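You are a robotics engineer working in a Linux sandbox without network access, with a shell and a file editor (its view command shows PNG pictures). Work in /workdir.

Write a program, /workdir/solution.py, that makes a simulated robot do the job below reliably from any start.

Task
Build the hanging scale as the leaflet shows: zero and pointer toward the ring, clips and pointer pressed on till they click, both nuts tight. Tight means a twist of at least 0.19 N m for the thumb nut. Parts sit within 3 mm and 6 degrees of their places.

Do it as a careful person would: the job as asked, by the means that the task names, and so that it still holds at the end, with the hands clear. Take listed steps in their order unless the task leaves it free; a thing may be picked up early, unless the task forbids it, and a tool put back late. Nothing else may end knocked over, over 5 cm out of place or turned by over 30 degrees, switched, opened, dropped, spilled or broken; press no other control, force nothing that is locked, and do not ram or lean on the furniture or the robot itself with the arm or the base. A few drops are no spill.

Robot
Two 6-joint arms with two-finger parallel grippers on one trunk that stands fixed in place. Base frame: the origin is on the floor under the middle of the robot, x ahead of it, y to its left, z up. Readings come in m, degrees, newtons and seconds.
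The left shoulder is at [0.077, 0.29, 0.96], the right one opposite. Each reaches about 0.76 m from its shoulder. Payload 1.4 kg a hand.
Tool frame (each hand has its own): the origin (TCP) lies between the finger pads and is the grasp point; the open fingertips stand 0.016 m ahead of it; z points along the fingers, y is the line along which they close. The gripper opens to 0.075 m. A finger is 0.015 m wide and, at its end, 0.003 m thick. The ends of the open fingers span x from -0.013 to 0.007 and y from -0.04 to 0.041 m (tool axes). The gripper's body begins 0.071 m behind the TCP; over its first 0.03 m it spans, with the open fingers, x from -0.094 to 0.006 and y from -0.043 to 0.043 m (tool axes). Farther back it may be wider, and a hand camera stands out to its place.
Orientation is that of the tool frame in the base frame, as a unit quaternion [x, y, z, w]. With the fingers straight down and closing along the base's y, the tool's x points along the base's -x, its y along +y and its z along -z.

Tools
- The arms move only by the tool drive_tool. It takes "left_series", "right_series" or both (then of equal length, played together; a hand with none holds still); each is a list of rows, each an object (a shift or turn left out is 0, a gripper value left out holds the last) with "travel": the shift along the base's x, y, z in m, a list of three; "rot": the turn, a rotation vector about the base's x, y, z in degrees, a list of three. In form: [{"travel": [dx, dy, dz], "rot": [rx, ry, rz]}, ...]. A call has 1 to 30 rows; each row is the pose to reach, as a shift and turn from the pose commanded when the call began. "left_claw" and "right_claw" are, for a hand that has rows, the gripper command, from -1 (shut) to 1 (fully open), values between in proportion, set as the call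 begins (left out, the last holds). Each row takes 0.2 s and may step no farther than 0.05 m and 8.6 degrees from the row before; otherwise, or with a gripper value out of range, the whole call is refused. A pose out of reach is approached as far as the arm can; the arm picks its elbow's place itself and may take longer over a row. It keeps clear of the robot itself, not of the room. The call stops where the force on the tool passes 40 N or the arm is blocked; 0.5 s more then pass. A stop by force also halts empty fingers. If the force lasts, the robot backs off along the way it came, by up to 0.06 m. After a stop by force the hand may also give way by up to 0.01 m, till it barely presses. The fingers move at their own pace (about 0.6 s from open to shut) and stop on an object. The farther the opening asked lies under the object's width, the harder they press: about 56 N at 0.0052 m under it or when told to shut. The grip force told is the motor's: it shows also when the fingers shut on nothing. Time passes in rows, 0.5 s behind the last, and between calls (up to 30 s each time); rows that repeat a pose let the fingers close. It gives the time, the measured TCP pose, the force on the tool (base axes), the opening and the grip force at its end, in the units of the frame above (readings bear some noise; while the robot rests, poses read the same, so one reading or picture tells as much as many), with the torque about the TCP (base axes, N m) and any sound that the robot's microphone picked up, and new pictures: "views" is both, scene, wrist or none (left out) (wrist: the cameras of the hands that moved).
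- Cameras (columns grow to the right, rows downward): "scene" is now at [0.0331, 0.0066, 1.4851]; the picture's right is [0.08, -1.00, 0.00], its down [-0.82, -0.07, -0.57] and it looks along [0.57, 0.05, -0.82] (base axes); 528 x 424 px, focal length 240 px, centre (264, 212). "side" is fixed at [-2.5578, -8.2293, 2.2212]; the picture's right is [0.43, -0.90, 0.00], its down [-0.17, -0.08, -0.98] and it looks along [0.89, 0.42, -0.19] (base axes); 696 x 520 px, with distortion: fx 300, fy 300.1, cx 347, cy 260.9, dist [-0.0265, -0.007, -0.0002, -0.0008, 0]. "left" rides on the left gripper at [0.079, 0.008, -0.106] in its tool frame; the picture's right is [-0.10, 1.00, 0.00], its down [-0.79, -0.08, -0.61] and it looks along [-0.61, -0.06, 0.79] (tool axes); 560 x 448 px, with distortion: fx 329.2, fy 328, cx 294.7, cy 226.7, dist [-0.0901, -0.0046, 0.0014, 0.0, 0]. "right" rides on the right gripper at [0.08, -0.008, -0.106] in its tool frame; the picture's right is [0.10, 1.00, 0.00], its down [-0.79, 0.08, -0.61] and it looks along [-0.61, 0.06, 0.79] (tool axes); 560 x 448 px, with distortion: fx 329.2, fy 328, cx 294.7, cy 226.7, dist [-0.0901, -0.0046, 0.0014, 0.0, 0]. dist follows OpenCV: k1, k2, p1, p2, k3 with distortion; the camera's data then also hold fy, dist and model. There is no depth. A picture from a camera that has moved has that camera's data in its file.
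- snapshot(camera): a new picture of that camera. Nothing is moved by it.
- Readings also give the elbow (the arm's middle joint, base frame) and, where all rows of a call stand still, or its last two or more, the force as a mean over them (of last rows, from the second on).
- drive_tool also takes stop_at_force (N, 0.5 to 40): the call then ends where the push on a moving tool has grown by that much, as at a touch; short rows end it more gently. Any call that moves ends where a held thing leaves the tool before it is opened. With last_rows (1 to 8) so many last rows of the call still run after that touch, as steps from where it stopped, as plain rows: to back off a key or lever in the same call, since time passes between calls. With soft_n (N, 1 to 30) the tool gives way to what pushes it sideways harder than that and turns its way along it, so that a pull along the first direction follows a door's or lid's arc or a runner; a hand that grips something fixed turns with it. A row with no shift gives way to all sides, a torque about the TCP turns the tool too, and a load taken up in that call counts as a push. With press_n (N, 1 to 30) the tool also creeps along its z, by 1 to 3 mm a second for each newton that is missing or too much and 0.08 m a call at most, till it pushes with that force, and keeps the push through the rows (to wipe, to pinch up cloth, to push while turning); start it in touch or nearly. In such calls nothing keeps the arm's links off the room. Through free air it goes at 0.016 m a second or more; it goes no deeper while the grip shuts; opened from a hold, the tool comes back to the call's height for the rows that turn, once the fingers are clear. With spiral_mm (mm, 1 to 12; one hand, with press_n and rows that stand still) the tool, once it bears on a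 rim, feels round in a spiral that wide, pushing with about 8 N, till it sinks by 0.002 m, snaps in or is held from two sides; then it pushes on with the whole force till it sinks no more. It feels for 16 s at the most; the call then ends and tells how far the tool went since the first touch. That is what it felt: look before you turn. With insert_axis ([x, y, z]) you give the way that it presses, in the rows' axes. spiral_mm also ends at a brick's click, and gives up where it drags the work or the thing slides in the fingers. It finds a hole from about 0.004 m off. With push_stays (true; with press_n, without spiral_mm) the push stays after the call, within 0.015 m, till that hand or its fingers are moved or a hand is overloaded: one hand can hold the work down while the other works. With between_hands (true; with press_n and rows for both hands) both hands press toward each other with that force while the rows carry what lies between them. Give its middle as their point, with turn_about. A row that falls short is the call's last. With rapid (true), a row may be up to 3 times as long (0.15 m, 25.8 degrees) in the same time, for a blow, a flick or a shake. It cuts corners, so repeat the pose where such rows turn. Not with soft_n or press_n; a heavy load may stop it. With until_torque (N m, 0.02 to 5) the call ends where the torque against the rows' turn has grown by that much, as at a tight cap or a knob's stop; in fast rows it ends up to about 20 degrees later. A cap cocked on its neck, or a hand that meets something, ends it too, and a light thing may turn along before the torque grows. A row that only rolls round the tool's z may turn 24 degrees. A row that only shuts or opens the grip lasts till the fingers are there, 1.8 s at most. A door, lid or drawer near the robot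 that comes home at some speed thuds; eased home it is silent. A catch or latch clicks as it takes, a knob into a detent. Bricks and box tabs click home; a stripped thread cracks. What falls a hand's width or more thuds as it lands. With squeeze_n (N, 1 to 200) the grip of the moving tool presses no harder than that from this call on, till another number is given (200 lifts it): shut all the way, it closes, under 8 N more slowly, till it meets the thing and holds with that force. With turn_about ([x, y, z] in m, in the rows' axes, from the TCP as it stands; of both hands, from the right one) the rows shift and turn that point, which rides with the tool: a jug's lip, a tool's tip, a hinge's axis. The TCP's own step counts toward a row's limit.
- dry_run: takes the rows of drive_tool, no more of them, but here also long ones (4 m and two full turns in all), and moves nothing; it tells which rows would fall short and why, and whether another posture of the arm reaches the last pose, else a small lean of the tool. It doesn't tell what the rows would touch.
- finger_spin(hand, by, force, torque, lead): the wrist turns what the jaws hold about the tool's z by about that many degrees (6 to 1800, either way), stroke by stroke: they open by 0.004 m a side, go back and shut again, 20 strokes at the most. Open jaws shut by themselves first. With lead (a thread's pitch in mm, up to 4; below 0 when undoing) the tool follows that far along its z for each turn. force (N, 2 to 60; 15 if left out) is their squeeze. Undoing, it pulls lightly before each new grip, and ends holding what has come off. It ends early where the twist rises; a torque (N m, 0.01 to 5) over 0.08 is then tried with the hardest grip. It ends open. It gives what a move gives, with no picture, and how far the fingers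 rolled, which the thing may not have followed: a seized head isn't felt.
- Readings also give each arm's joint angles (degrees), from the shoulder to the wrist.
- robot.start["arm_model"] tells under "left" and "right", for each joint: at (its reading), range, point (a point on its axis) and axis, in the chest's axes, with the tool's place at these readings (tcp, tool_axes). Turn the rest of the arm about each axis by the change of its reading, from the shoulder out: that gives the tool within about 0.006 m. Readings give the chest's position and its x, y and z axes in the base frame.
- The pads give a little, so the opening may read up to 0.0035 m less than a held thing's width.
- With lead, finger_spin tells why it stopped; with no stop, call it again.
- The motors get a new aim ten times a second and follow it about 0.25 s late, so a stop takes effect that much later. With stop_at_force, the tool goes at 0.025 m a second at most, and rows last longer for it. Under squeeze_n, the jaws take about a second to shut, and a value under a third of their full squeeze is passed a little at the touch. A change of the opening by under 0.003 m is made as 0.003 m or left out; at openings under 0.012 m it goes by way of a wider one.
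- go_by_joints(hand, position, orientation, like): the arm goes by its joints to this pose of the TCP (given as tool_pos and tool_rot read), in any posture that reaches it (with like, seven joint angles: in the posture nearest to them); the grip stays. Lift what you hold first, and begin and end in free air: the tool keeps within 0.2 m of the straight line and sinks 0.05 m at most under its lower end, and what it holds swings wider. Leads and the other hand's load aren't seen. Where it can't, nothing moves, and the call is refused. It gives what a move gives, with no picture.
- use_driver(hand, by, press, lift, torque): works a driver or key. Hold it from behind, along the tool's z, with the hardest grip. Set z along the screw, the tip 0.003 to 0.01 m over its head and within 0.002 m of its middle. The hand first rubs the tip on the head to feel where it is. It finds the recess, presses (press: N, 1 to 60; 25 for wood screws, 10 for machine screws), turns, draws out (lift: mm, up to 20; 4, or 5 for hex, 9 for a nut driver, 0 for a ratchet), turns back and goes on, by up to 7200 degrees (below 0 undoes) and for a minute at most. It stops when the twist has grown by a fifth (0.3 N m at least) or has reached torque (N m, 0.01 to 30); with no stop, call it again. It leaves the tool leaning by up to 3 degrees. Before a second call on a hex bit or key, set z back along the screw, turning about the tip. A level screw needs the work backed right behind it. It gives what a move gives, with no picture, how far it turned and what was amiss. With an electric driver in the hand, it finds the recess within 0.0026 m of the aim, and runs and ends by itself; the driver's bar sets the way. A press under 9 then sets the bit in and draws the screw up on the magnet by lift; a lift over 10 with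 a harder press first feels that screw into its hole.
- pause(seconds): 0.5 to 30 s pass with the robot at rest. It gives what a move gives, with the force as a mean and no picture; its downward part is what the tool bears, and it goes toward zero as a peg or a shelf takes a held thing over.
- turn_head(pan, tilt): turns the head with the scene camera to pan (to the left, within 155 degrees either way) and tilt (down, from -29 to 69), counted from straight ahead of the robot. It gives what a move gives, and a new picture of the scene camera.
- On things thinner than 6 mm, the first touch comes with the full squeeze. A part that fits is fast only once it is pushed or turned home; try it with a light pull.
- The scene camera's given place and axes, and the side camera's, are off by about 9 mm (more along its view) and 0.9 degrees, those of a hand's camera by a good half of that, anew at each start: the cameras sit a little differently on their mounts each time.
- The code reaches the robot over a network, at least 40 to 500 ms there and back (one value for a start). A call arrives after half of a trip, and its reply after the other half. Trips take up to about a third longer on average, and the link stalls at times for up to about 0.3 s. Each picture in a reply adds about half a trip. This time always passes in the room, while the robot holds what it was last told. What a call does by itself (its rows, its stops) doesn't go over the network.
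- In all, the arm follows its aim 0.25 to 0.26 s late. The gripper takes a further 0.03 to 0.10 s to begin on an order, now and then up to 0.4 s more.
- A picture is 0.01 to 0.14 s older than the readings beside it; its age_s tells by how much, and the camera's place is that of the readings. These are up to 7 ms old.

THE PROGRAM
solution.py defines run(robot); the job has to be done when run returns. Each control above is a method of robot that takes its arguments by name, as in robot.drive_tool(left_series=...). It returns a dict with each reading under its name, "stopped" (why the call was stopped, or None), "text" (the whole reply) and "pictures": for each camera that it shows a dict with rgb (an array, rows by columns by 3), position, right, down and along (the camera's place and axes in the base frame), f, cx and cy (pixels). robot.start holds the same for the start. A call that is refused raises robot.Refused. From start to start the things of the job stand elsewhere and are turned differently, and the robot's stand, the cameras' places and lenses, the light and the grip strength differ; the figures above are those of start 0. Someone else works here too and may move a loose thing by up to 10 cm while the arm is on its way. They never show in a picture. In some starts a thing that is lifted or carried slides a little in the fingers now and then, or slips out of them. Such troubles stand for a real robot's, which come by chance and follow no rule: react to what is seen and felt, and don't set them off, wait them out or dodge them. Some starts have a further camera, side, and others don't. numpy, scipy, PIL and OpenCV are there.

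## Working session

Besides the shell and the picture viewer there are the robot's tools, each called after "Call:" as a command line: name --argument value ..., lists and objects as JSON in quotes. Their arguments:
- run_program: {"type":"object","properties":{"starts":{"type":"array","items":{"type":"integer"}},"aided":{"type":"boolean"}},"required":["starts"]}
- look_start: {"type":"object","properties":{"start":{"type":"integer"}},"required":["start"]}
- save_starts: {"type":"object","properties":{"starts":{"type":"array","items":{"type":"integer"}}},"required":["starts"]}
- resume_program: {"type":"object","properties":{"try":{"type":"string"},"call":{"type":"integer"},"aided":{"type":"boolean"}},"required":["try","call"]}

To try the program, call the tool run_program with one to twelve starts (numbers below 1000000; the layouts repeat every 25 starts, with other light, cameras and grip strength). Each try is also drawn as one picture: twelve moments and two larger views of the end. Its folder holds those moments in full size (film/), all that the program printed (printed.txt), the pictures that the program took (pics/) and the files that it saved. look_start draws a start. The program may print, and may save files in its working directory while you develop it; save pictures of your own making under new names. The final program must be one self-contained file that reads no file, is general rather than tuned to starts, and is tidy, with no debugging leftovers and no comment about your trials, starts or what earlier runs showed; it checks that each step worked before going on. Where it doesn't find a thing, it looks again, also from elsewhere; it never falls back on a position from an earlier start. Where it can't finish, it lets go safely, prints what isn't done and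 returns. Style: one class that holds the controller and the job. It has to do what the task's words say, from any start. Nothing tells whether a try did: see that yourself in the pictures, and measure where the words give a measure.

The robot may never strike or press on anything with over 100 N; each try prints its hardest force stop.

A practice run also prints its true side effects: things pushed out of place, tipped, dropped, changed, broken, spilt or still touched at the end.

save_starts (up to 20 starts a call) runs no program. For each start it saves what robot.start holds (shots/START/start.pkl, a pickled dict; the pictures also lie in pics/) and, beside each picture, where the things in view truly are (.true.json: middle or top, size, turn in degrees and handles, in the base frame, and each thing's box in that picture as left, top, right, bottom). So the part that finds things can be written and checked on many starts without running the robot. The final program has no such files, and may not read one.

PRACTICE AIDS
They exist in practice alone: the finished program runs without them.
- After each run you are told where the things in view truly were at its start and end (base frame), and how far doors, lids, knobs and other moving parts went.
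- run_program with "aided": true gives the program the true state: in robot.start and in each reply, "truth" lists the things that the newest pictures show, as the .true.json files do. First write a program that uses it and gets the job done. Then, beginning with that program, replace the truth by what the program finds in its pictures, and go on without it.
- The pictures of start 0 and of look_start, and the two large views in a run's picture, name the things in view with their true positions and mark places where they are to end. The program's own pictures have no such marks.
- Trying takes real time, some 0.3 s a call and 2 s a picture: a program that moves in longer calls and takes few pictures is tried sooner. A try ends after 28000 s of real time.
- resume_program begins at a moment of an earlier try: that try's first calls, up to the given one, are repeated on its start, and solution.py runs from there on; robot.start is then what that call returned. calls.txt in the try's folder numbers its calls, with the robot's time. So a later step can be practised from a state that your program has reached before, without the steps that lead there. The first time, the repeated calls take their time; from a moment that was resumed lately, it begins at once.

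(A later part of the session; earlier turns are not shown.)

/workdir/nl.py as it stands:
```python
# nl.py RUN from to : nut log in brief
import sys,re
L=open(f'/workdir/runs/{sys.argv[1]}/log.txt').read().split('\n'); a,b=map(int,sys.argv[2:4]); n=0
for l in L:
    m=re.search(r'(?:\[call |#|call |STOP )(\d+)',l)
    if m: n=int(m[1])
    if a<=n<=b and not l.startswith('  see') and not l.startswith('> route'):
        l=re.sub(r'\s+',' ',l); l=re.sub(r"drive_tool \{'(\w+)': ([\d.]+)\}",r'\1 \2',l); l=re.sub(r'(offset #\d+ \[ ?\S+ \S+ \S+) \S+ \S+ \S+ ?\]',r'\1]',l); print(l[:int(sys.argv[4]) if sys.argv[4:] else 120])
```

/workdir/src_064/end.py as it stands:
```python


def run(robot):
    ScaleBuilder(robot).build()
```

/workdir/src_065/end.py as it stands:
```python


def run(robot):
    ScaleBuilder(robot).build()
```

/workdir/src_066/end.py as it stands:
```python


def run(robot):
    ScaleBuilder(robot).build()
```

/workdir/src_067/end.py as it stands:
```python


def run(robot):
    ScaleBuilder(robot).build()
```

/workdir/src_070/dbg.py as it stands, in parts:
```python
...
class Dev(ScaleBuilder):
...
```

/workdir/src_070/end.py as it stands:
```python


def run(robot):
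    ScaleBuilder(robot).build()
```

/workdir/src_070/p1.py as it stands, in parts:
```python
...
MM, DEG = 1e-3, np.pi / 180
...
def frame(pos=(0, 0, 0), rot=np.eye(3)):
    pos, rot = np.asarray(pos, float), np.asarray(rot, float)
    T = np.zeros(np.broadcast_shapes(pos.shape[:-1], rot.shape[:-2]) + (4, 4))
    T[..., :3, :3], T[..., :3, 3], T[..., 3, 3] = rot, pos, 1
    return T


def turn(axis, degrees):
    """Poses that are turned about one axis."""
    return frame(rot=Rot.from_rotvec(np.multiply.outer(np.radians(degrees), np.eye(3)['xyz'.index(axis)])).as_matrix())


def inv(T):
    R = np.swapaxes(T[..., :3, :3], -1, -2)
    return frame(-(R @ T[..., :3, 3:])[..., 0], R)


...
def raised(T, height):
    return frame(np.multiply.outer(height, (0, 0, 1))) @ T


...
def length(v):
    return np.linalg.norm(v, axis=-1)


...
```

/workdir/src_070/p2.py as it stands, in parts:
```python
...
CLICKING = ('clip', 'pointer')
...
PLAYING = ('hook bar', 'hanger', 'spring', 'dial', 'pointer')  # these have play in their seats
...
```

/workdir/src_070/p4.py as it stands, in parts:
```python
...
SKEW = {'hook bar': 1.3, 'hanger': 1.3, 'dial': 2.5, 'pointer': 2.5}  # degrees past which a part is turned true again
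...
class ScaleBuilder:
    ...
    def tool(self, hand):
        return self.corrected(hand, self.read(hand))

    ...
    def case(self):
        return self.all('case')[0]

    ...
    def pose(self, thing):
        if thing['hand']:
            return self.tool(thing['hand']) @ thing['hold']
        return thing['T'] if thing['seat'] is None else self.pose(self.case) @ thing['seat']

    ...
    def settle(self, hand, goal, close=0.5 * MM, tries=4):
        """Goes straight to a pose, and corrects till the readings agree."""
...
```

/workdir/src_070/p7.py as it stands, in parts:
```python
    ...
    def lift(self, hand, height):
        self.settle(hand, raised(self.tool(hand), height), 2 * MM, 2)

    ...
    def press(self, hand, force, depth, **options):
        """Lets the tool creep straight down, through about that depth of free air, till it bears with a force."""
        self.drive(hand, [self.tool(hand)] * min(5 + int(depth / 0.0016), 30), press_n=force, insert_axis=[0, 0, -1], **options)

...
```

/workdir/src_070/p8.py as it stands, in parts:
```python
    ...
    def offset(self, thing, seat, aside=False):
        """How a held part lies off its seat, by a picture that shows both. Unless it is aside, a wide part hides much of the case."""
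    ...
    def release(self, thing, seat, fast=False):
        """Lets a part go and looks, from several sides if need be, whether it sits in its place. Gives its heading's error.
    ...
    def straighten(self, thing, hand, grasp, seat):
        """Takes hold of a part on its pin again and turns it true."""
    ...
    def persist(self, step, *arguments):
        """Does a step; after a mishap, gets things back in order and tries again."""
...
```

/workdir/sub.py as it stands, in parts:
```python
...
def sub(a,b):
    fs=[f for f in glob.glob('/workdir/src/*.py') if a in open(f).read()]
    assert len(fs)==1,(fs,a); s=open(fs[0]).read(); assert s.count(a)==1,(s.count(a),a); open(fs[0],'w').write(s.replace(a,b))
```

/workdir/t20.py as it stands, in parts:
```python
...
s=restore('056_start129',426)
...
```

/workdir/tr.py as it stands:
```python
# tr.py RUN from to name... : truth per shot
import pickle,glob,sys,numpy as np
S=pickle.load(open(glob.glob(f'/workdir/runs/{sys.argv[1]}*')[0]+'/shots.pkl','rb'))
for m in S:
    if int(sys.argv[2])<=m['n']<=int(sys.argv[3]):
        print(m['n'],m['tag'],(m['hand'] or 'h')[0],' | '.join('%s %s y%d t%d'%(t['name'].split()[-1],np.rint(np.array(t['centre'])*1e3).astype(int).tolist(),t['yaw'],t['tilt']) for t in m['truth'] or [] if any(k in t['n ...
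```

```bash
cd /workdir && sed -n '1,/def look(/p' src/p4.py; cat src/dbg.py | sed -n 1,123p | grep -n "release" 
```

```text
# ---------------------------------------------------------------- the robot and its job

SIGHT = np.array([-np.sin(19 * DEG), 0, np.cos(19 * DEG)])  # from a hand's camera, clear of the fingertips
LOOKS = np.array([turn('z', way) @ turn('y', -pitch) @ DOWN @ turn('z', roll)
                  for way in range(-90, 91, 15) for pitch in range(-20, 51, 10) for roll in (-50, -25, 0, 25, 50)])
PRODS = np.array([turn('z', way) @ turn('y', -pitch) @ DOWN @ turn('z', roll) for way in range(-45, 46, 15)
                  for pitch in (0, 15, 30, 40, 44, 47, 50, 53, 56, 60) for roll in range(-90, 91, 15)])
STIFFNESS = np.array([255, 255, 255, 14, 14, 10])  # of the joints, in N m a radian
JOINT_DOUBT = np.array([0.6, 0.6, 0.6, 3.5, 2, 3]) * DEG
CHAIN = np.eye(6) + np.pad(np.tril(np.ones((3, 3)), -1), (1, 2))  # a link's pitch takes in the errors of those before it
AHEAD = frame((0.33, 0, 0.05)) @ DOWN  # from an arm's root: about here its readings tell the tool's place best
SHUT, SPARE = 4 * MM, 11 * MM  # the opening for looking, and how much wider than a part the fingers come down
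GAZE = unit(np.array([-0.079, 0, 0.116]))  # from a hand's camera to its fingertips
GRIP, WIDE = 19 * MM, 44 * MM  # how high over a nut's seat the fingertips turn it, and their opening between strokes
SPINS = frame(GRIP * UP) @ turn('z', np.arange(0, -360, -7.5)) @ DOWN @ frame(-TIP)  # tool poses on a nut, clockwise
STROKES = (16, 12, 8, 6)  # how many of them a stroke may go through
PITCH, THREAD = 1 * MM, 5.8 * MM
TWISTS = (0.2, 0.32, 0.26, 0.21)  # N m that end a fast stroke, then slow ones; the fingers may slip sooner. A nut needs 0.19
SKEW = {'hook bar': 1.3, 'hanger': 1.3, 'dial': 2.5, 'pointer': 2.5}  # degrees past which a part is turned true again
ASKEW = 25 * DEG  # a part that is turned farther than this from what was planned is planned for anew
DEPTH = 4 * MM  # how far a held part may lie behind or before where its size in the picture puts it
SAG = 4 * DEG  # a cover that droops farther than this is not held firmly
PROBES = np.mgrid[-16:17, -16:17, :1].reshape(3, -1).T * MM / 4  # where a pin may be, from where it was seen
STOPOVER, CLEARING = 4, 3  # the costs of putting a part down on the way, and of moving one out of the way
CHART = MAP_CORNER + CELL * np.stack(np.meshgrid(*[np.arange(1.5, n, 4) for n in MAP_SIZE], indexing='ij'), -1)


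class Mishap(Exception):
    """A step went wrong in a way that another try may mend."""


class ScaleBuilder:
    def __init__(self, robot):
        self.robot, self.now, self.heard = robot, robot.start, ''
        self.given_root, self.root, self.given_mount, self.mount, self.finger_fit, self.offsets = {}, {}, {}, {}, {}, {}
        for hand in HANDS:
            joints = robot.start['arm_model'][hand]['point']
            self.root[hand] = self.given_root[hand] = np.array([*joints[0][:2], joints[1][2]]) + robot.start['chest position']
            self.mount[hand] = self.given_mount[hand] = inv(self.read(hand)) @ make_view(robot.start['pictures'][hand])['read']
            self.offsets[hand] = np.zeros(6)
        self.bench = 0.74  # a bench's usual height, till it is measured
        self.things, self.marks, self.sightings, self.views, self.site, self.kept = [], [], [], [], None, 0
        self.edge, self.tall = np.float32(CHART[[0, 0, -1, -1], [0, -1, -1, 0]]), np.zeros(MAP_SIZE, bool)
        self.top, self.unseen = np.ones((2, *CHART.shape[:2]), bool)
        self.counts = {material: np.zeros(CHART.shape[:2]) for material in ('bench', 'wood', 'paper')}
        self.grasps, self.seats = {kind: make_grasps(kind) for kind in PINCHES}, {}

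    # ------------------------------------------------------------ where things are

    def read(self, hand):
        return frame(self.now[hand + '_tool_pos'], Rot.from_quat(self.now[hand + '_tool_rot']).as_matrix())

    def opening(self, hand):
        return self.now[hand + '_grip_width']

    def angles(self, hand, reading):
        return arm_angles(self.given_root[hand], reading)[0]

    def corrected(self, hand, reading):
        return arm_pose(self.root[hand], self.angles(hand, reading) + self.offsets[hand])

    def as_read(self, hand, T):
        return arm_pose(self.given_root[hand], arm_angles(self.root[hand], T)[0] - self.offsets[hand])

    def tool(self, hand):
        return self.corrected(hand, self.read(hand))

    def add(self, kind, T):
        self.things.append(dict(kind=kind, T=T, hand=None, hold=None, seat=None, misses=0, drawn=[], felt=False))
        return self.things[-1]

    def all(self, kind):
        return [thing for thing in self.things if thing['kind'] == kind]

    @property
    def case(self):
        return self.all('case')[0]

    def loose(self):
        return [thing for thing in self.things if thing['kind'] in SEATS and thing['seat'] is None]

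    def forget(self, thing):
        self.things = [t for t in self.things if t is not thing]

    def pose(self, thing):
        if thing['hand']:
            return self.tool(thing['hand']) @ thing['hold']
        return thing['T'] if thing['seat'] is None else self.pose(self.case) @ thing['seat']

    def carried(self, thing):
        return thing['hand'] or thing['seat'] is not None and self.case['hand']

    def terrain(self, without=(), caution=1):
        """The heights of all that stands on the bench; with caution, also of what may stand there."""
        standing = [t for t in self.things if not self.carried(t)
                    and not any(t is w or w['kind'] == 'case' and t['seat'] is not None for w in without)]
        unknown = max([0] + [POINTS[kind][:, 2].max() + 0.008 for kind, n in KIT.items() if len(self.all(kind)) < n])
        H = height_map([(SHAPES[t['kind']], self.pose(t)) for t in standing], self.bench + caution * unknown)
        H[self.tall] = self.bench + caution * 0.25
        return H

    # ------------------------------------------------------------ moving

    def call(self, name, **arguments):
        self.now = getattr(self.robot, name)(**arguments)
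        self.heard += ''.join(line for line in self.now['text'].splitlines() if line.startswith('heard'))
        return self.now

    def strain(self, hand, T):
        """How awkward tool poses are for an arm; inf where it can't take them."""
        q, stretch = arm_angles(self.root[hand], T)
        way, upper, fore, pitch, swing, roll = np.moveaxis(np.degrees(q - self.offsets[hand]), -1, 0)
        wrist, roll = np.abs(fore - pitch - 13.8), np.abs(roll)
        can = (stretch < 0.513) & (upper - fore > 14) & (upper - fore < 145) & (wrist < 85) & (roll < 115)
        ahead = (T[..., 0, :3] @ BULK.T).min(-1) + T[..., 0, 3]  # of the robot's own body
        can &= (np.abs(swing) < 75) & (np.abs(way) < 95) & (ahead > 0.183)
        excess = (stretch - 0.45) / 0.04, (roll - 95) / 18, (wrist - 72) / 12, (0.25 - stretch) / 0.05, (0.205 - ahead) / 0.015
        cost = sum(np.maximum(x, 0) ** 2 for x in excess)
        return np.where(can, cost, np.inf)

    def within_reach(self, hand, T):
        """Poses changed as far as the ranges of the elbow and the wrist need."""
        q = arm_angles(self.root[hand], T)[0]
        lack = np.maximum(14 * DEG - (q[..., 1] - q[..., 2]), 0) / 2
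        q[..., 1] += lack
        q[..., 2] -= lack
        wrist = (q - self.offsets[hand]) @ (0, 0, 1, -1, 0, 0) - 13.8 * DEG
        q[..., 3] += wrist - wrist.clip(-87 * DEG, 87 * DEG)
        return arm_pose(self.root[hand], q)

    def drive(self, hand, path, opening=None, skips=0, **options):
        """Leads the tool through true poses, and past so many that the arm can't take. Tells whether nothing stopped it."""
        goals = [self.read(hand)]
        for goal in self.as_read(hand, np.array(path)):
            x = gap(goals[-1], goal)
            goals.extend([goal] if length(x[:3]) < 0.049 and length(x[3:]) < 8.5 * DEG else self.straight(goals[-1], goal))
        if opening is not None:
            options[hand + '_claw'] = float(np.clip(opening / 0.0375 - 1, -1, 1))
        for i in range(1, len(goals), 30):
            steps = gap(goals[i - 1], np.array(goals[i:i + 30]))
            rows = [dict(travel=s[:3].tolist(), rot=np.degrees(s[3:]).tolist()) for s in steps]
            if self.call('drive_tool', **{hand + '_series': rows}, **options)['stopped']:
                return False
            short = re.search(r'as far as the arm can: row (\d+)', self.now['text'])
            if short:
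                rest = np.array(goals[i + int(short[1]):])
                return not skips or not len(rest) or self.drive(hand, self.corrected(hand, rest), None, skips - 1, **options)
        return True

    def bear(self, hand, path, point, force):
        """Leads the tool along a path while a point of it pushes with a force. The soft joints get the lead that this takes."""
        q = arm_angles(self.root[hand], np.array([path[0]] * 6 + list(path) + [path[-1]] * 4))[0]
        places = (arm_pose(self.root[hand], q[:, None] + 1e-4 * np.c_[np.zeros(6), CHAIN].T) @ np.r_[point, 1])[..., :3]
        lead = (places[:, 1:] - places[:, :1]) / 1e-4 @ force / STIFFNESS @ CHAIN.T
        share = np.r_[np.arange(1, 7) / 6, np.ones(len(path)), np.arange(3, -1, -1) / 4]
        self.drive(hand, arm_pose(self.root[hand], q + share[:, None] * lead))

    def straight(self, start, goal, step=0.025):
        x = gap(start, goal)
        n = int(max(length(x[:3]) / step, length(x[3:]) / (5 * DEG))) + 1
        x = np.outer(np.arange(1, n + 1) / n, x)
        return frame(start[:3, 3] + x[:, :3], Rot.from_rotvec(x[:, 3:]).as_matrix() @ start[:3, :3])

    def swing(self, hand, start, goal, step):
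        """A path on which all joints turn evenly."""
        a, b = arm_angles(self.root[hand], np.array([start, goal]))[0]
        fine = arm_pose(self.root[hand], np.linspace(a, b, 41))
        x = gap(fine[:-1], fine[1:])
        rows = np.r_[0, np.cumsum(np.maximum(length(x[:, :3]) / step, length(x[:, 3:]) / (6.5 * DEG)))]
        u = np.interp(np.linspace(0, rows[-1], int(rows[-1]) + 2), rows, np.linspace(0, 1, 41))
        return arm_pose(self.root[hand], a + u[:, None] * (b - a))

    def slide_to(self, hand, goal, step=0.025, **options):
        return self.drive(hand, self.within_reach(hand, self.straight(self.tool(hand), goal, step)), **options)

    def settle(self, hand, goal, close=0.5 * MM, tries=4):
        """Goes straight to a pose, and corrects till the readings agree."""
        for _ in range(tries):
            x = gap(self.tool(hand), goal)
            if length(x[:2]) < close and abs(x[2]) < 1.5 * close and length(x[3:]) < close / 0.06:
                break
            if not self.slide_to(hand, goal):
                raise Mishap('the hand met something, or lost its load')

    def load(self, hand):
        """Points of what a hand carries, in its tool's frame; lowered by as much as they may droop."""
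        tool = self.tool(hand)
        loads = [carry(self.pose(t), FLESH[t['kind']]) for t in self.things if self.carried(t) == hand]
        return [carry(inv(tool), p - np.outer(0.1 * length(p[:, :2] - tool[:2, 3]), UP)) for p in loads]

    def travel(self, hand, goal, opening=None):
        """Goes to a pose through free air: up as far as needed, over, and down."""
        H, start, load = cv2.dilate(self.terrain(), disc(8)), self.tool(hand), self.load(hand)
        points = np.vstack([gripper_points(w) for w in {self.opening(hand), opening or self.opening(hand)}] + load)
        step = 0.022 if load else 0.035
        for level in min(start[2, 3], goal[2, 3]) + np.arange(0, 0.2, 0.012):
            a, b = [raised(T, max(0, level - T[2, 3])) for T in (start, goal)]
            over = self.swing(hand, *self.within_reach(hand, np.array([a, b])), step)
            if clearance(H, self.swing(hand, over[0], over[-1], 0.008), points).min() > 0.014:
                break
        up = self.straight(start, a, step) if a[2, 3] > start[2, 3] + MM else over[:0]
        down = [b, *self.straight(b, goal, step)] if b[2, 3] > goal[2, 3] + MM else []
        if not self.drive(hand, self.within_reach(hand, np.array([*up, *over, *down, goal])), opening, 5):
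            self.slide_to(hand, raised(self.tool(hand), 0.03))
            raise Mishap('the arm met something on its way, or lost its load')

    def park(self, hand, lift=0):
        side = np.sign(self.root[hand][1])
        rest = frame(self.root[hand] + (0.17, side * 0.13, lift)) @ turn('z', side * 35) @ DOWN
        if length(gap(self.tool(hand), rest)[:3]) > 0.025:
            self.travel(hand, rest)

    def make_way(self, hand):
        self.park(HANDS[1 - HANDS.index(hand)])

    # ------------------------------------------------------------ looking

    def look(self, hand):
105:def _release(s,thing,seat,*a):
106:    try: r=ScaleBuilder.release(s,thing,seat,*a)
109:Dev.release=_release
```

```bash
cd /workdir && cat > e.py <<'E'
from sub import sub
sub('''        """Lets a part go and looks, from several sides if need be, whether it sits in its place. Gives its heading's error.
''','''        """Lets a part go and looks, from several sides if need be, whether it sits in its place. Gives how it lies off that.
''')
sub('''                if found['share'] > 0.5 and length(x[:2]) < 2.4 * MM and (found['headed'] or kind != 'dial'):
                    thing['seat'], self.views = inv(self.case['T']) @ found['T'] if kind in PLAYING else seat, []
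                    return x[5] / DEG
''','''                if found['share'] > 0.5 and (found['headed'] and length(x[:2]) < 5 * MM if kind == 'dial' else length(x[:2]) < 2.4 * MM):
                    thing['seat'], self.views = inv(self.case['T']) @ found['T'] if kind in PLAYING else seat, []
                    return x
''')
sub('''        thing['seat'], self.views = seat, []
        return 0
''','''        thing['seat'], self.views = seat, []
        return np.zeros(6)
''')
sub('''        """Takes hold of a part on its pin again and turns it true."""''','''        """Takes hold of a part on its pin again and turns it true. The dial is also centred, lest it ride on the case's wall."""''')
sub('''            error, axis = self.offset(thing, seat)[5] / DEG, frame(self.pose(thing)[:3, 3])
            self.settle(hand, axis @ turn('z', -error) @ inv(axis) @ self.tool(hand), 0.6 * MM, 2)
''','''            x, axis = self.offset(thing, seat), frame(self.pose(thing)[:3, 3])
            shift = frame(-x[:3] * (1, 1, 0) * (kind == 'dial'))
            self.settle(hand, shift @ axis @ turn('z', -x[5] / DEG) @ inv(axis) @ self.tool(hand), 0.6 * MM, 2)
''')
sub('''        error = self.release(thing, seat, kind in CLICKING)
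        for _ in range(3):
            if abs(error) > SKEW.get(kind, 180):
                self.straighten(thing, hand, grasp, seat)
                error = self.release(thing, seat, kind in CLICKING)
        if kind in SKEW and abs(error) > 5:
''','''        x = self.release(thing, seat, kind in CLICKING)
        for _ in range(3):
            if abs(x[5]) > SKEW.get(kind, 180) * DEG or kind == 'dial' and length(x[:2]) > 1.95 * MM:
                self.straighten(thing, hand, grasp, seat)
                x = self.release(thing, seat, kind in CLICKING)
        if kind in SKEW and abs(x[5]) > 5 * DEG:
''')
E
python e.py; cat src/dbg.py; cat exp/rest.py; grep -n "CHECKPOINT" runs/070_start214/log.txt | tail -2; grep -n "CHECKPOINT" runs/070_start21[23]/log.txt | grep "clip', 1"
```

```text
import pickle, time, traceback, os
np.set_printoptions(precision=1, suppress=True, linewidth=220)
LOG = open('log.txt', 'w')
def log(*a): print(*a, file=LOG, flush=True)
NAMES={'scale case':'case','ring hanger':'hanger','hook bar':'hook bar','coil spring':'spring','brass pinion':'pinion','bearing bridge':'bridge','push clip':'clip','thumb nut':'nut','scale pointer':'pointer','scale dial':'dial','glazed cover':'cover'}
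MID={'case':(0,0,33),'hanger':(0,40.5,8),'hook bar':(0,-11.5,8.5),'spring':(0,0,6.5),'pinion':(0,0,30),'bridge':(0,0,3),'clip':(0,0,6),'nut':(0,0,16.5),'pointer':(0,21,6),'dial':(0,0,5.5),'cover':(0,0,15)}
def true_pose(t): return frame(t['centre'])@turn('z',t['yaw'])@frame(-np.array(MID[NAMES[t['name']]])*MM)
def mmdeg(x): return x*np.r_[[1e3]*3,[1/DEG]*3]
def brief(T): return '%s h%.1f t%.1f'%(T[:3,3]*1e3,heading(T),np.degrees(np.arccos(np.clip(T[2,2],-1,1))))
class Counter:
    def __init__(c,robot,n): c.robot,c.n,c.start,c.last,c.Refused=robot,n,robot.start,None,robot.Refused
    def __getattr__(c,name):
        def f(**k):
            c.n+=1; c.last=getattr(c.robot,name)(**k); return c.last
        return f
class Dev(ScaleBuilder):
    tag=''; verbose=False; keep=True
    def __init__(s,robot,resume=None):
        s.shots=[]; s.t0=time.process_time()
        if resume:
            d=min((pickle.load(open(r,'rb')) for r in resume),key=lambda d:sum(length(np.subtract(d['state']['now'][h+'_tool_pos'],robot.start[h+'_tool_pos'])) for h in HANDS)); s.__dict__.update(d['state']); s.robot=Counter(robot,d['n'])
            if 'v2' not in d['state']:
                s.bench+=.0011; s.case['T']=raised(s.case['T'],.0011)
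                for t in s.things:
                    if t['seat'] is not None: t['seat']=raised(t['seat'],-.0011)
            s.v2=1; s.heard=''; s.kept=0
            for t in s.things: t.setdefault('drawn',[]); t.setdefault('felt',False); t.setdefault('depth',0)
            s.grasps,s.seats,s.views={kind: make_grasps(kind) for kind in PINCHES},{},[]
        else: super().__init__(Counter(robot,0)); s.v2=1
    def checkpoint(s,name):
        if not s.keep: return
        st={k:v for k,v in s.__dict__.items() if k not in('robot','grasps','seats','views','shots','t0','verbose','keep','route','fetch')}
        st['now']={k:v for k,v in s.now.items() if k!='pictures'}; st['counts']={k:v.astype(np.float32) for k,v in st['counts'].items()}
        pickle.dump(dict(state=st,n=s.robot.n),open('ck_%d.pkl'%s.robot.n,'wb')); log('CHECKPOINT',name,s.robot.n,'t=%.0f'%s.now['clock'])
    def look(s,hand):
        v=super().look(hand); v['n']=s.robot.n; tr=s.robot.last.get('truth')
        s.shots.append(dict(n=v['n'],hand=hand,opening=hand and s.opening(hand),truth=tr,tag=s.tag,camera=s.camera(v),mount=hand and s.mount[hand],reading=v.get('reading'),
                            poses=[(t['kind'],s.pose(t),t['hand'],t['seat'] is not None) for t in s.things],fits=[]))
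        return v
    def see(s,view,thing,*a,**k):
        f=super().see(view,thing,*a,**k)
        if 'T' in thing:
            log('  see #%d'%view['n'],(view['hand'] or 'h')[0],thing['kind'],round(f['share'],2),f['count'],mmdeg(gap(s.pose(thing),f['T'])))
            if s.shots and s.shots[-1]['n']==view['n']: s.shots[-1]['fits'].append((thing['kind'],f['T'],f['share']))
        return f
    def call(s,name,**k):
        r=super().call(name,**k)
        if r['stopped']: log('  STOP',s.robot.n,name,r['stopped'])
        if s.verbose or name!='drive_tool' or any(x in k for x in('press_n','stop_at_force','until_torque')):
            h=k.get('hand') or ('left' if 'left_series' in k else 'right')
            log('  call',s.robot.n,name,{a:b for a,b in k.items() if 'series' not in a and a!='insert_axis'},h[0],s.tool(h)[:3,3]*1e3,'F',np.array(r[h+'_ft_force']),'w %.1f'%(1e3*s.opening(h)),r[h+'_finger_force'],s.extra(r))
        elif s.extra(r): log('  note',s.robot.n,s.extra(r))
        return r
    def extra(s,r):
        keys=('stops so far','mean force','joints allow','clock','_tool_','_ft_force','_wrist_torque','_grip_width','_finger_force','_joint angles','_elbow','chest ','head pan')
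        return ' | '.join(l for l in r['text'].split('\n') if l.strip() and not any(k in l.split(':')[0] for k in keys))[:400]
    def rel(s,kind,seat=None):
        tr=[t for t in (s.shots[-1]['truth'] or []) if t['name'] in NAMES]
        c=[true_pose(t) for t in tr if NAMES[t['name']]=='case']; p=[true_pose(t) for t in tr if NAMES[t['name']]==kind]
        if not c or not p: return 'n/a'
        seat=SEATS[kind][0] if seat is None else seat
        x=min((mmdeg(gap(seat,inv(c[0])@T)) for T in p),key=lambda x:length(x[:3]))
        if kind in TWO_WAYS: x[5]=(x[5]+90)%180-90
        x[5]*=kind not in ROUND; return np.r_[x[[0,1,2,5]],min([t for t in tr if NAMES[t['name']]==kind],key=lambda t:length((inv(c[0])@true_pose(t))[:3,3]-seat[:3,3]))['tilt']]
    def add(s,kind,T):
        if T is not None: log('add',kind,brief(T@frame(MIDDLE[kind])),'#%d'%s.robot.n)
        return super().add(kind,T)
    def save(s): pickle.dump(s.shots,open('shots.pkl','wb'))
    def mem(s): import resource; return resource.getrusage(0).ru_maxrss//1024
say=print
def print(*a,**k): log(*a) if 'file' not in k else say(*a,**k)
def run(robot):
    s=Dev(robot,RESUME)
    try: experiment(s)
    except Exception as e: log(traceback.format_exc()); say('ERR',repr(e)[:200])
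    say(len(s.shots),'views, clock',round(s.now['clock']),'calls',s.robot.n,'cpu',round(time.process_time()-s.t0),'MB',s.mem()); s.save()
def traced(name,show):
    def f(s,*a,**k):
        log('>',name,*show(s,*a,**k),'[call %d]'%s.robot.n); s.tag=name; t=time.process_time()
        r=getattr(ScaleBuilder,name)(s,*a,**k)
        if name=='route': log('<route %.1f'%r[0],r[1],r[2],'tilt %.0f'%slant(r[3]@s.grasps[a[0]['kind']]['tool'][r[2]],UP),'from',brief(r[3]),'to',None if r[4] is None else brief(r[4]),'cpu %.1f'%(time.process_time()-t))
        elif name=='work_spot': log('<spot',brief(r))
        elif name=='lower': log('<left %.1f'%(r*1e3),'Fz',s.now[a[0]+'_ft_force'][2])
        elif name=='grip': log('<w %.1f'%(1e3*s.opening(a[0])))
        elif name in('take','fit_part','insert'): log('<',name,r)
        return r
    setattr(Dev,name,f)
for n in('seek','take','put','draw_near','route'): traced(n,lambda s,t,*a,**k:(t['kind'],))
for n in('work_spot','move_case','empty_hands','seek_case','draw_back'): traced(n,lambda s,*a,**k:())
def quiet(name,show):
    def f(s,*a,**k):
        r=getattr(ScaleBuilder,name)(s,*a,**k); log('  '+name,show(s,r,*a)); return r
    setattr(Dev,name,f)
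quiet('lower',lambda s,r,h,*a:'left %.1f Fz %.1f'%(r*1e3,s.now[h+'_ft_force'][2]))
quiet('grip',lambda s,r,h,*a:'w %.1f'%(1e3*s.opening(h)))
for n in('fit_part','tighten'): traced(n,lambda s,*a,**k:a)
for n in('insert','straighten','gauge','cap'): traced(n,lambda s,t,*a,**k:(t['kind'],))
quiet('offset',lambda s,r,t,seat,*a:'#%d %s true %s'%(s.robot.n,mmdeg(r*1)@np.kron(np.eye(2),s.case['T'][:3,:3]),s.rel(t['kind'],seat)))
def _settle(s,hand,goal,*a,**k):
    n=s.robot.n; ScaleBuilder.settle(s,hand,goal,*a,**k)
    if s.tag=='insert' and s.loud: log('  settle',s.robot.n-n,mmdeg(gap(goal,s.tool(hand)))[:3]@s.case['T'][:3,:3])
Dev.settle=_settle; Dev.loud=False

def _release(s,thing,seat,*a):
    try: r=ScaleBuilder.release(s,thing,seat,*a)
    finally: log('RELEASE',thing['kind'],'#%d'%s.robot.n,'est',None if thing['seat'] is None else mmdeg(gap(seat,thing['seat']))[[0,1,5]],'true',s.rel(thing['kind'],seat))
    return r
Dev.release=_release
def _persist(s,step,*a):
    try: ScaleBuilder.persist(s,step,*a)
    except Exception: log(traceback.format_exc()); raise
    s.checkpoint('%s %s'%(s.tag,a if len(a)!=1 else ''))
Dev.persist=_persist
def _survey(s): ScaleBuilder.survey(s); s.checkpoint('survey')
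Dev.survey=_survey

def _bear(s,hand,path,point,force):
    ScaleBuilder.bear(s,hand,path,point,force); log('  bear',s.robot.n,force,'moved',mmdeg(gap(path[-1],s.tool(hand))),'F',np.array(s.now[hand+'_ft_force']),s.heard[-20:])
Dev.bear=_bear
def final(s):
    v=s.glance(middle('case',s.case['T']),0.33); s.park('left'); s.park('right')
    if v: log('FINAL',' | '.join('%s %s'%(k,s.rel(k,SEATS[k][i])) for k,i in ORDER))
def experiment(s):
    if s.site is None: s.persist(s.move_case,ORDER)
    for k,i in ORDER[:STOP]:
        t=s.fitted(k,i)
        if not t or k=='nut' and t['seat'][2,3]>.059: s.persist(s.do_step,k,i)
    if STOP==13: final(s)
STOP=13
759:CHECKPOINT insert ('clip', 0) 586 t=888
850:CHECKPOINT insert ('clip', 1) 643 t=967
runs/070_start212/log.txt:659:CHECKPOINT insert ('clip', 1) 423 t=839
runs/070_start213/log.txt:703:CHECKPOINT insert ('clip', 1) 461 t=807
```

```bash
cd /workdir && sed -i 's/^STOP=13/STOP=10/' exp/rest.py && python build.py exp/rest.py 070_start214:643 && sed -i 's/^STOP=10/STOP=13/' exp/rest.py && cat build.py
```

```text
import sys,glob,os
# build.py [experiment file [run_folder:call]] -> solution.py
os.chdir('/workdir')
parts=sorted(glob.glob('src/p*.py'))+(['src/dbg.py',sys.argv[1]] if sys.argv[1:] else ['src/end.py'])
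text=''.join(open(f).read() for f in parts)
if sys.argv[1:]:
    ck=None
    if sys.argv[2:]:
        ck=[]
        for a in sys.argv[2:]:
            run,n=a.split(':'); c=glob.glob(f'/workdir/runs/{run}*/ck_{n}.pkl'); assert len(c)==1,c; ck+=c
    text+='\nRESUME=%r\n'%ck
compile(text,'solution.py','exec'); open('solution.py','w').write(text)
```

Call:
resume_program --try "runs/070_start214" --call 643 --aided true

```text
start 214: the program ran to its end; ended at 1115 s after 108 calls; force stops 0; side effects: none; picture: runs/071_start214/film.png
truly, at the start (base frame, m): ring hanger middle [0.579, -0.335, 0.748], turned 15.0 degrees; hook bar middle [0.711, -0.197, 0.748], turned -81.0 degrees; coil spring middle [0.492, -0.328, 0.746], turned -170.0 degrees; coil spring middle [0.501, -0.162, 0.746], turned 3.0 degrees; bearing bridge middle [0.551, 0.292, 0.759], turned -82.0 degrees; scale dial middle [0.739, -0.424, 0.745], turned -89.0 degrees; glazed cover middle [0.779, 0.417, 0.755], turned 77.0 degrees; scale pointer middle [0.526, -0.523, 0.746], turned 119.0 degrees; push clip middle [0.469, 0.32, 0.746], turned 14.0 degrees; thumb nut middle [0.507, 0.51, 0.753], turned 31.0 degrees; push clip middle [0.53, 0.113, 0.746], turned 62.0 degrees; thumb nut middle [0.522, 0.045, 0.753], turned -66.0 degrees
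truly, at the end (base frame, m): ring hanger middle [0.579, -0.184, 0.752], turned -61.0 degrees; hook bar middle [0.444, -0.258, 0.752], turned -62.0 degrees; coil spring middle [0.515, -0.258, 0.753], turned -62.0 degrees; bearing bridge middle [0.497, -0.229, 0.765], turned 119.0 degrees; scale dial middle [0.498, -0.228, 0.787], turned -61.0 degrees; glazed cover middle [0.779, 0.417, 0.755], turned 77.0 degrees; scale pointer middle [0.517, -0.218, 0.803], turned -61.0 degrees; push clip middle [0.525, -0.28, 0.774], turned -33.0 degrees; thumb nut middle [0.507, 0.51, 0.753], turned 31.0 degrees; push clip middle [0.469, -0.178, 0.774], turned -135.0 degrees; thumb nut middle [0.522, 0.045, 0.753], turned -66.0 degrees; scale case middle [0.497, -0.229, 0.773], turned -61.0 degrees
33 views, clock 1114 calls 751 cpu 10 MB 149
```

```bash
cd /workdir && python nl.py 071_start214 670 760 150 | grep -v "^<route" | head -60
```

```text
< take True
> insert dial [call 674]
 offset #676 [-17.1 -58.8 39.6] true [-18.1 -57.4 40.5 0. 0. ]
 offset #678 [ 0.5 -0.2 32.5] true [-0.4 1.4 32.5 0. 0. ]
 offset #680 [-0.2 -0.8 29.5] true [-0.9 0.5 29.5 0. 0. ]
 offset #682 [ 0.3 -0.3 20.6] true [-0.4 1.4 20.5 0. 0. ]
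 call 683 press_n 4 r [ 495.9 -227.5 797.7] F [ 1.6 -1. 5.2] w 25.4 56.6 
 offset #684 [-0.6 0.7 -0.5] true [-0.4 1.4 0.5 -1. 0. ]
< insert None
 grip w 43.2
RELEASE dial #687 est [ 0. 1.1 -0.1] true [-0.4 1.4 -0.5 0. 0. ]
< fit_part None
CHECKPOINT insert ('dial', 0) 687 t=1028
> draw_back [call 687]
> fit_part pointer 0 [call 687]
> take pointer [call 687]
< take False
> take pointer [call 690]
 lower left -0.1 Fz 2.6
 grip w 14.6
< take True
> put pointer [call 700]
 lower left -1.2 Fz 6.4
 grip w 32.4
> take pointer [call 708]
 lower left -0.8 Fz 5.8
 grip w 14.9
< take True
> insert pointer [call 720]
 offset #722 [-1.6 -0.4 24.6] true [-1.3 0.1 25. -1. 3. ]
 offset #724 [-1.2 0.2 16.8] true [-0.8 1. 18. -1. 3. ]
 offset #727 [-0.8 0.7 10.1] true [-0.9 1.4 12. 1. 2. ]
 offset #731 [ 0.4 -0.1 13.7] true [ 0.8 0.5 16. 1. 2. ]
 call 732 press_n 4 r [ 493.7 -231.7 818.6] F [-3.8 -0.2 6.1] w 14.9 56.8 
 offset #733 [-0.1 -1.1 3.6] true [-0.1 -1.3 5. 1. 2. ]
 offset #738 [-0.3 -0.7 9.8] true [-0. 1. 9. 1. 2.]
 offset #742 [0.4 1.5 9.5] true [0.9 2.7 8. 1. 2. ]
 offset #745 [ 0.2 -0.5 10.2] true [0.1 1.8 9. 0. 2. ]
 call 746 press_n 4 r [ 495.8 -230.7 812.5] F [-0.4 0.4 4.7] w 14.9 56.9 
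 offset #747 [ 0.1 0.5 -0.2] true [ 0.1 1.8 -1. 0. 2. ]
< insert None
 note 748 heard: snap
 bear 748 [ -0. -0. -10.] moved [ 0.8 0.7 -0.8 0.3 -0.2 0. ] F [-6.1 -1.1 4.1] heard: snap
 grip w 32.9
RELEASE pointer #751 est [0.5 0.9 0.7] true [ 0.1 1.8 -1. 0. 0. ]
< fit_part None
CHECKPOINT insert ('pointer', 0) 751 t=1114
```

```bash
cd /workdir && cat > exp/ride.py <<'E'
_ins=Dev.insert
def ins(s,thing,seat):
    _ins(s,thing,seat)
    if thing['kind']=='dial':
        h=thing['hand']; s.lift(h,0.007)
        s.settle(h,raised(s.case['T']@frame((-0.001,0.0026,0))@seat,0.007)@inv(thing['hold']),0.4*MM,4); s.offset(thing,seat)
        s.press(h,4,0.006); s.offset(thing,seat)
Dev.insert=ins
def experiment(s):
    s.persist(s.do_step,'dial',0)
    s.persist(s.do_step,'pointer',0)
E
python build.py exp/ride.py 070_start214:643
```

```text
(no output)
```

Call:
resume_program --try "runs/070_start214" --call 643 --aided true

```text
start 214: the program ran to its end; ended at 1181 s after 163 calls; force stops 0; side effects: none; picture: runs/072_start214/film.png
truly, at the start (base frame, m): ring hanger middle [0.579, -0.335, 0.748], turned 15.0 degrees; hook bar middle [0.711, -0.197, 0.748], turned -81.0 degrees; coil spring middle [0.492, -0.328, 0.746], turned -170.0 degrees; coil spring middle [0.501, -0.162, 0.746], turned 3.0 degrees; bearing bridge middle [0.551, 0.292, 0.759], turned -82.0 degrees; scale dial middle [0.739, -0.424, 0.745], turned -89.0 degrees; glazed cover middle [0.779, 0.417, 0.755], turned 77.0 degrees; scale pointer middle [0.526, -0.523, 0.746], turned 119.0 degrees; push clip middle [0.469, 0.32, 0.746], turned 14.0 degrees; thumb nut middle [0.507, 0.51, 0.753], turned 31.0 degrees; push clip middle [0.53, 0.113, 0.746], turned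 62.0 degrees; thumb nut middle [0.522, 0.045, 0.753], turned -66.0 degrees
truly, at the end (base frame, m): ring hanger middle [0.579, -0.184, 0.752], turned -61.0 degrees; hook bar middle [0.444, -0.258, 0.752], turned -62.0 degrees; scale dial middle [0.497, -0.228, 0.787], turned -61.0 degrees; glazed cover middle [0.779, 0.417, 0.755], turned 77.0 degrees; scale pointer middle [0.516, -0.218, 0.803], turned -61.0 degrees; thumb nut middle [0.507, 0.51, 0.753], turned 31.0 degrees; thumb nut middle [0.522, 0.045, 0.753], turned -66.0 degrees; scale case middle [0.497, -0.229, 0.773], turned -61.0 degrees
47 views, clock 1181 calls 806 cpu 16 MB 152
```

```bash
cd /workdir && python nl.py 072_start214 670 800 150 | grep -v "^<route" | head -70
```

```text
< take True
> insert dial [call 674]
 offset #676 [-17. -58. 41.2] true [-17.6 -56.5 40.5 0. 0. ]
 offset #678 [ 0.1 -0.5 31.2] true [-0.4 1.4 30.5 0. 1. ]
 offset #680 [-0.1 -0.1 20.3] true [-0.4 1.4 19.5 0. 1. ]
 call 681 press_n 4 r [ 496.7 -227.7 798. ] F [-0.9 -1. 6. ] w 25.4 57.3 
 offset #682 [-0.2 1.2 0.6] true [-0.4 1.4 0.5 -1. 0. ]
< insert None
 offset #689 [-0.7 2.1 6.9] true [-0.8 2.7 5.5 -1. 0. ]
 call 690 press_n 4 r [ 497.3 -226.4 802. ] F [ 1.5 -0.6 6. ] w 25.4 56.9 
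 offset #691 [-0.6 1.9 4.6] true [-0.8 2.7 4.5 -1. 0. ]
 grip w 43.5
RELEASE dial #694 est [1.4 2.4 0.2] true [-0.4 1.4 1.5 0. 2. ]
> straighten dial [call 694]
 lower left 1.3 Fz 1.7
 grip w 25.1
 offset #706 [ 0.7 1.3 -1.5] true [-0.9 0.5 1.5 -1. 1. ]
 offset #709 [ 0.1 1.4 -1.1] true [-0.9 0.5 1.5 -1. 1. ]
 grip w 43.2
RELEASE dial #713 est [-0.6 -0.6 0. ] true [-1.4 -0.4 -0.5 0. 0. ]
< fit_part None
CHECKPOINT straighten ('dial', 0) 713 t=1054
> draw_back [call 713]
> fit_part pointer 0 [call 713]
> take pointer [call 713]
< take False
> take pointer [call 716]
 lower left -0.2 Fz 1.2
 grip w 14.6
< take True
> put pointer [call 728]
 lower left -1.0 Fz 6.6
 grip w 32.4
> take pointer [call 736]
 lower left -1.4 Fz 6.6
 grip w 14.9
< take True
> insert pointer [call 747]
 offset #749 [-1.5 -0.6 21.4] true [-1.7 -0.8 23. -1. 2. ]
 offset #751 [-1.4 -0.6 17.9] true [-1.3 0.1 19. -1. 2. ]
 offset #753 [-0.7 0.8 11.2] true [-0.4 1. 13. 0. 2. ]
 offset #757 [ 0. -1.4 9.7] true [-0.5 -1.3 11. 0. 2. ]
 offset #761 [ 0.3 -0.3 12.2] true [ 0.5 0.5 14. 0. 2. ]
 call 762 press_n 4 r [ 494.8 -231.5 819. ] F [5.9 1.2 6. ] w 14.9 57.2 
 offset #763 [ 0.4 -0.1 4.3] true [0.5 0.5 5. 0. 2. ]
 offset #767 [ 0.7 -0.3 10.8] true [ 0.9 1.3 10. 0. 2. ]
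 offset #771 [ 0.5 -0.7 10.2] true [ 0.9 1.3 10. 0. 2. ]
 offset #775 [ 0.8 0.7 9.8] true [1.4 2.2 9. 0. 2. ]
 offset #779 [-0.1 -0.3 9.7] true [-0.4 1. 9. 0. 1. ]
 call 780 press_n 4 r [ 496.7 -228.5 818.4] F [5.7 0.8 6.9] w 14.9 56.9 
 offset #781 [-0.2 1.1 5.1] true [0.6 2.7 6. 0. 1. ]
 call 782 drive_tool {'press_n': 7, 'spiral_mm': 3} r [ 496.9 -227.3 817.6] F [-6.8 -1.6 9.2] w 14.9 56.9 the right tool went since the first touch: [
 offset #783 [-1.3 2.5 4.3] true [-0.7 3.2 5. -1. 2. ]
 offset #788 [-0.7 1.5 12.7] true [-0.3 4.7 11. 0. 1. ]
 offset #792 [ 0.7 -0.9 8.6] true [1.3 2.8 7. 1. 1. ]
 offset #796 [ 1. -0.4 10.2] true [0.9 2.8 8. 0. 1. ]
 offset #800 [ 0.1 -0.2 9.7] true [0.1 3.3 8. 0. 2. ]
```

```bash
cd /workdir && awk '/> insert pointer/{f=1} f' runs/072_start214/log.txt | sed 's/  */ /g' | cut -c1-130 | head -70; python tr.py 072_start214 749 803 dial pointer case pinion 2>&1 | head -30; python ov.py 072 2 600 761:pointer:130 800:pointer:130
```

```text
> insert pointer [call 747]
 see #749 r pointer 0.67 108 [ 0.2 -0.6 -0.2 0. -0. -0.3]
 see #749 r pointer 0.69 110 [ 0.4 -0.6 -0.6 0. -0. -0.4]
 see #749 r case 0.92 1044 [-0.1 -0.6 -1.2 0.3 -0.3 0.3]
 offset #749 [-1.5 -0.6 21.4 -0.2 -0.4 -1.1] true [-1.7 -0.8 23. -1. 2. ]
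 see #751 r pointer 0.67 108 [ 0.3 -0.1 -0.2 0. -0. 0.1]
 see #751 r case 0.92 1066 [ 0.4 -1.2 -0.1 0.1 0. -0.1]
 offset #751 [-1.4 -0.6 17.9 -0.2 -0.4 -1. ] true [-1.3 0.1 19. -1. 2. ]
 see #753 r pointer 0.59 98 [-0. 0.2 -0.2 0. -0. -0.1]
 see #753 r pointer 0.58 97 [-0.4 0. 0.4 0. -0. -0.1]
 see #753 r case 0.89 1041 [ 0.3 -0.8 0.1 0. -0. -0.1]
 offset #753 [-0.7 0.8 11.2 -0.2 0.1 0.2] true [-0.4 1. 13. 0. 2. ]
 see #757 r pointer 0.72 116 [ 0.1 0.1 -0.2 0. -0. 0.1]
 see #757 r case 0.89 1046 [-0.3 -0.1 0.8 0. -0. -0. ]
 offset #757 [ 0. -1.4 9.7 -0.5 0.2 0.2] true [-0.5 -1.3 11. 0. 2. ]
 see #761 r pointer 0.66 108 [ 0.3 0. -0.1 0. 0. -0.1]
 see #761 r pointer 0.66 108 [-0.1 -0.2 0.6 0. -0. -0.1]
 see #761 r case 0.9 1061 [ 0.2 0.3 -0.2 0.1 0. -0. ]
 offset #761 [ 0.3 -0.3 12.2 -0.4 0.1 0.2] true [ 0.5 0.5 14. 0. 2. ]
 call 762 drive_tool {'press_n': 4} r [ 494.8 -231.5 819. ] F [5.9 1.2 6. ] w 14.9 57.2 
 see #763 r pointer 0.59 97 [ 0. 0.3 -0.1 -0. 0. 0.1]
 see #763 r pointer 0.6 97 [ 0.4 0.5 -0.7 0. -0. 0.1]
 see #763 r case 0.9 1075 [-0.6 0.1 -1. 0. 0. -0.1]
 offset #763 [ 0.4 -0.1 4.3 -0.3 -0.1 0.3] true [0.5 0.5 5. 0. 2. ]
 see #767 r pointer 0.67 110 [ 1.2 0.6 -1.9 0. -0. 0.1]
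 see #767 r case 0.66 812 [ 0.4 -0.1 0.2 -0. -0.1 -0. ]
 offset #767 [ 0.7 -0.3 10.8 -0.2 -0.1 -0. ] true [ 0.9 1.3 10. 0. 2. ]
 see #771 r pointer 0.65 108 [ 1.2 0.8 -1.9 0. -0. -0.1]
 see #771 r case 0.91 1080 [-0.1 0.8 0.2 -0. -0.1 0.2]
 offset #771 [ 0.5 -0.7 10.2 -0.3 0.1 -0.2] true [ 0.9 1.3 10. 0. 2. ]
 see #775 r pointer 0.66 108 [ 1.4 0.3 -1.9 0. -0. 0. ]
 see #775 r case 0.9 1064 [-0.3 0.5 0.1 0. 0. 0. ]
 offset #775 [ 0.8 0.7 9.8 -0.2 -0. -0.2] true [1.4 2.2 9. 0. 2. ]
 see #779 r pointer 0.66 103 [ 1.2 1. -1.9 0. 0. 0.3]
 see #779 r case 0.72 875 [ 0.5 0.1 0.2 -0. -0.1 0.1]
 offset #779 [-0.1 -0.3 9.7 -0.2 0.2 -0.3] true [-0.4 1. 9. 0. 1. ]
 call 780 drive_tool {'press_n': 4} r [ 496.7 -228.5 818.4] F [5.7 0.8 6.9] w 14.9 56.9 
 see #781 r pointer 0.67 109 [ 1.2 1. -1.8 0. -0. -0.2]
 see #781 r case 0.83 987 [-0.6 -0.2 -0.3 0. 0.1 -0.1]
 offset #781 [-0.2 1.1 5.1 0.1 -0.1 -0.4] true [0.6 2.7 6. 0. 1. ]
 call 782 drive_tool {'press_n': 7, 'spiral_mm': 3} r [ 496.9 -227.3 817.6] F [-6.8 -1.6 9.2] w 14.9 56.9 the right tool went sinc
 see #783 r pointer 0.64 104 [ 1.2 0.4 -1.9 0. -0. -0.1]
 see #783 r case 0.48 574 [-0.5 -1.1 -0. -0. 0. 0. ]
 see #783 r case 0.49 595 [-0.6 -1.1 -0.1 -0.1 0.1 0. ]
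 see #783 r case 0.4 469 [-2. -0.6 -0.1 -0.1 0.1 5. ]
 see #783 r case 0.37 449 [-1.4 0.3 -0.1 -0.1 0.2 -4.4]
 see #783 r case 0.41 471 [-2.1 -0.6 -0.1 -0.1 0.1 10. ]
 see #783 r case 0.41 487 [ -0.6 -1.2 -0.1 -0.1 0.2 -10.5]
 offset #783 [-1.3 2.5 4.3 0.1 -0.8 -1.1] true [-0.7 3.2 5. -1. 2. ]
 see #788 r pointer 0.58 97 [ 2.4 1.7 -3.4 -0. 0. 0. ]
 see #788 r pointer 0.59 98 [ 2.2 1.7 -3.1 -0. 0. 0. ]
 see #788 r case 0.88 1039 [ 1.2 -0.9 0.1 0. -0. -0.1]
 offset #788 [-0.7 1.5 12.7 0.2 -0.2 -0. ] true [-0.3 4.7 11. 0. 1. ]
 see #792 r pointer 0.61 101 [ 2.9 0.8 -3.3 0. 0. -0.2]
 see #792 r case 0.82 990 [ 0.6 0.7 0.2 0. -0. 0. ]
 offset #792 [ 0.7 -0.9 8.6 0.2 -0. 0.2] true [1.3 2.8 7. 1. 1. ]
 see #796 r pointer 0.55 85 [ 2.3 1.3 -3.3 0. 0. 0.9]
 see #796 r pointer 0.64 105 [ 0.9 1.5 -2.6 0. -0. 0.1]
 see #796 r case 0.87 1038 [-1.1 1.2 0.1 0. -0. 0.2]
 offset #796 [ 1. -0.4 10.2 -0. -0.1 0. ] true [0.9 2.8 8. 0. 1. ]
 see #800 r pointer 0.67 108 [ 1.7 1.1 -2.7 -0. 0. 0. ]
 see #800 r case 0.88 1037 [ 0.1 0.6 0. 0. -0. 0.1]
 offset #800 [ 0.1 -0.2 9.7 -0. -0.1 0.1] true [0.1 3.3 8. 0. 2. ]
 call 801 drive_tool {'press_n': 4} r [ 495.2 -229. 812.6] F [-2.7 -0.5 6.1] w 14.9 56.6 
 see #802 r pointer 0.49 77 [ 1.8 1.1 -2.6 -0. 0. 0. ]
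 see #802 r pointer 0.52 84 [ 2.7 1.6 -3.6 -0. -0. 0. ]
 see #802 r case 0.59 717 [-0.9 -0.9 -0.2 -0. 0.1 -0.2]
 see #802 r case 0.67 792 [-0.6 -0.9 -0.4 -0.1 0.1 4.7]
 see #802 r case 0.66 800 [-0.7 -1. -0.4 -0.1 0.2 -4.8]
 see #802 r case 0.64 736 [-0.3 -0.8 -0.3 -0.1 0. 9.4]
749 insert r dial [496, -228, 787] y-61 t0 | pointer [514, -218, 827] y-62 t2 | case [497, -229, 773] y-61 t0
751 insert r pinion [497, -229, 774] y-137 t0 | dial [496, -228, 787] y-61 t0 | pointer [515, -218, 823] y-62 t2 | case [497, -229, 773] y-61 t0
753 insert r pinion [497, -229, 774] y-137 t0 | dial [496, -228, 787] y-61 t0 | pointer [516, -218, 817] y-61 t2 | case [497, -229, 773] y-61 t0
757 insert r pinion [497, -229, 774] y-137 t0 | dial [496, -228, 787] y-61 t0 | pointer [514, -219, 815] y-61 t2 | case [497, -229, 773] y-61 t0
761 insert r pinion [497, -229, 774] y-137 t0 | dial [496, -228, 787] y-61 t0 | pointer [516, -219, 818] y-61 t2 | case [497, -229, 773] y-61 t0
763 insert r pinion [497, -229, 774] y-137 t0 | dial [496, -228, 787] y-61 t0 | pointer [516, -219, 809] y-61 t2 | case [497, -229, 773] y-61 t0
767 insert r pinion [497, -229, 774] y-137 t0 | dial [496, -228, 787] y-61 t0 | pointer [517, -219, 814] y-61 t2 | case [497, -229, 773] y-61 t0
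771 insert r pinion [497, -229, 774] y-137 t0 | dial [496, -228, 787] y-61 t0 | pointer [517, -219, 814] y-61 t2 | case [497, -229, 773] y-61 t0
775 insert r pinion [497, -229, 774] y-137 t0 | dial [496, -228, 787] y-61 t0 | pointer [518, -219, 813] y-61 t2 | case [497, -229, 773] y-61 t0
779 insert r pinion [497, -229, 774] y-137 t0 | dial [496, -228, 787] y-61 t0 | pointer [516, -218, 813] y-61 t1 | case [497, -229, 773] y-61 t0
781 insert r pinion [497, -229, 774] y-137 t0 | dial [496, -228, 787] y-61 t0 | pointer [518, -218, 810] y-61 t1 | case [497, -229, 773] y-61 t0
783 insert r pinion [497, -229, 774] y-137 t1 | dial [497, -229, 787] y-61 t0 | pointer [518, -217, 809] y-62 t2 | case [497, -229, 773] y-61 t0
788 insert r pinion [497, -229, 774] y-138 t0 | dial [497, -229, 787] y-61 t0 | pointer [518, -217, 815] y-61 t1 | case [497, -229, 773] y-61 t0
792 insert r pinion [497, -229, 774] y-138 t0 | dial [497, -229, 787] y-61 t0 | pointer [517, -219, 811] y-60 t1 | case [497, -229, 773] y-61 t0
796 insert r pinion [497, -229, 774] y-138 t0 | dial [497, -229, 787] y-61 t0 | pointer [517, -219, 812] y-61 t1 | case [497, -229, 773] y-61 t0
800 insert r pinion [497, -229, 774] y-138 t0 | dial [497, -229, 787] y-61 t0 | pointer [517, -218, 812] y-61 t2 | case [497, -229, 773] y-61 t0
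802 insert r pinion [497, -229, 774] y-138 t0 | dial [497, -229, 787] y-61 t0 | pointer [516, -218, 804] y-61 t1 | case [497, -229, 773] y-61 t0
```

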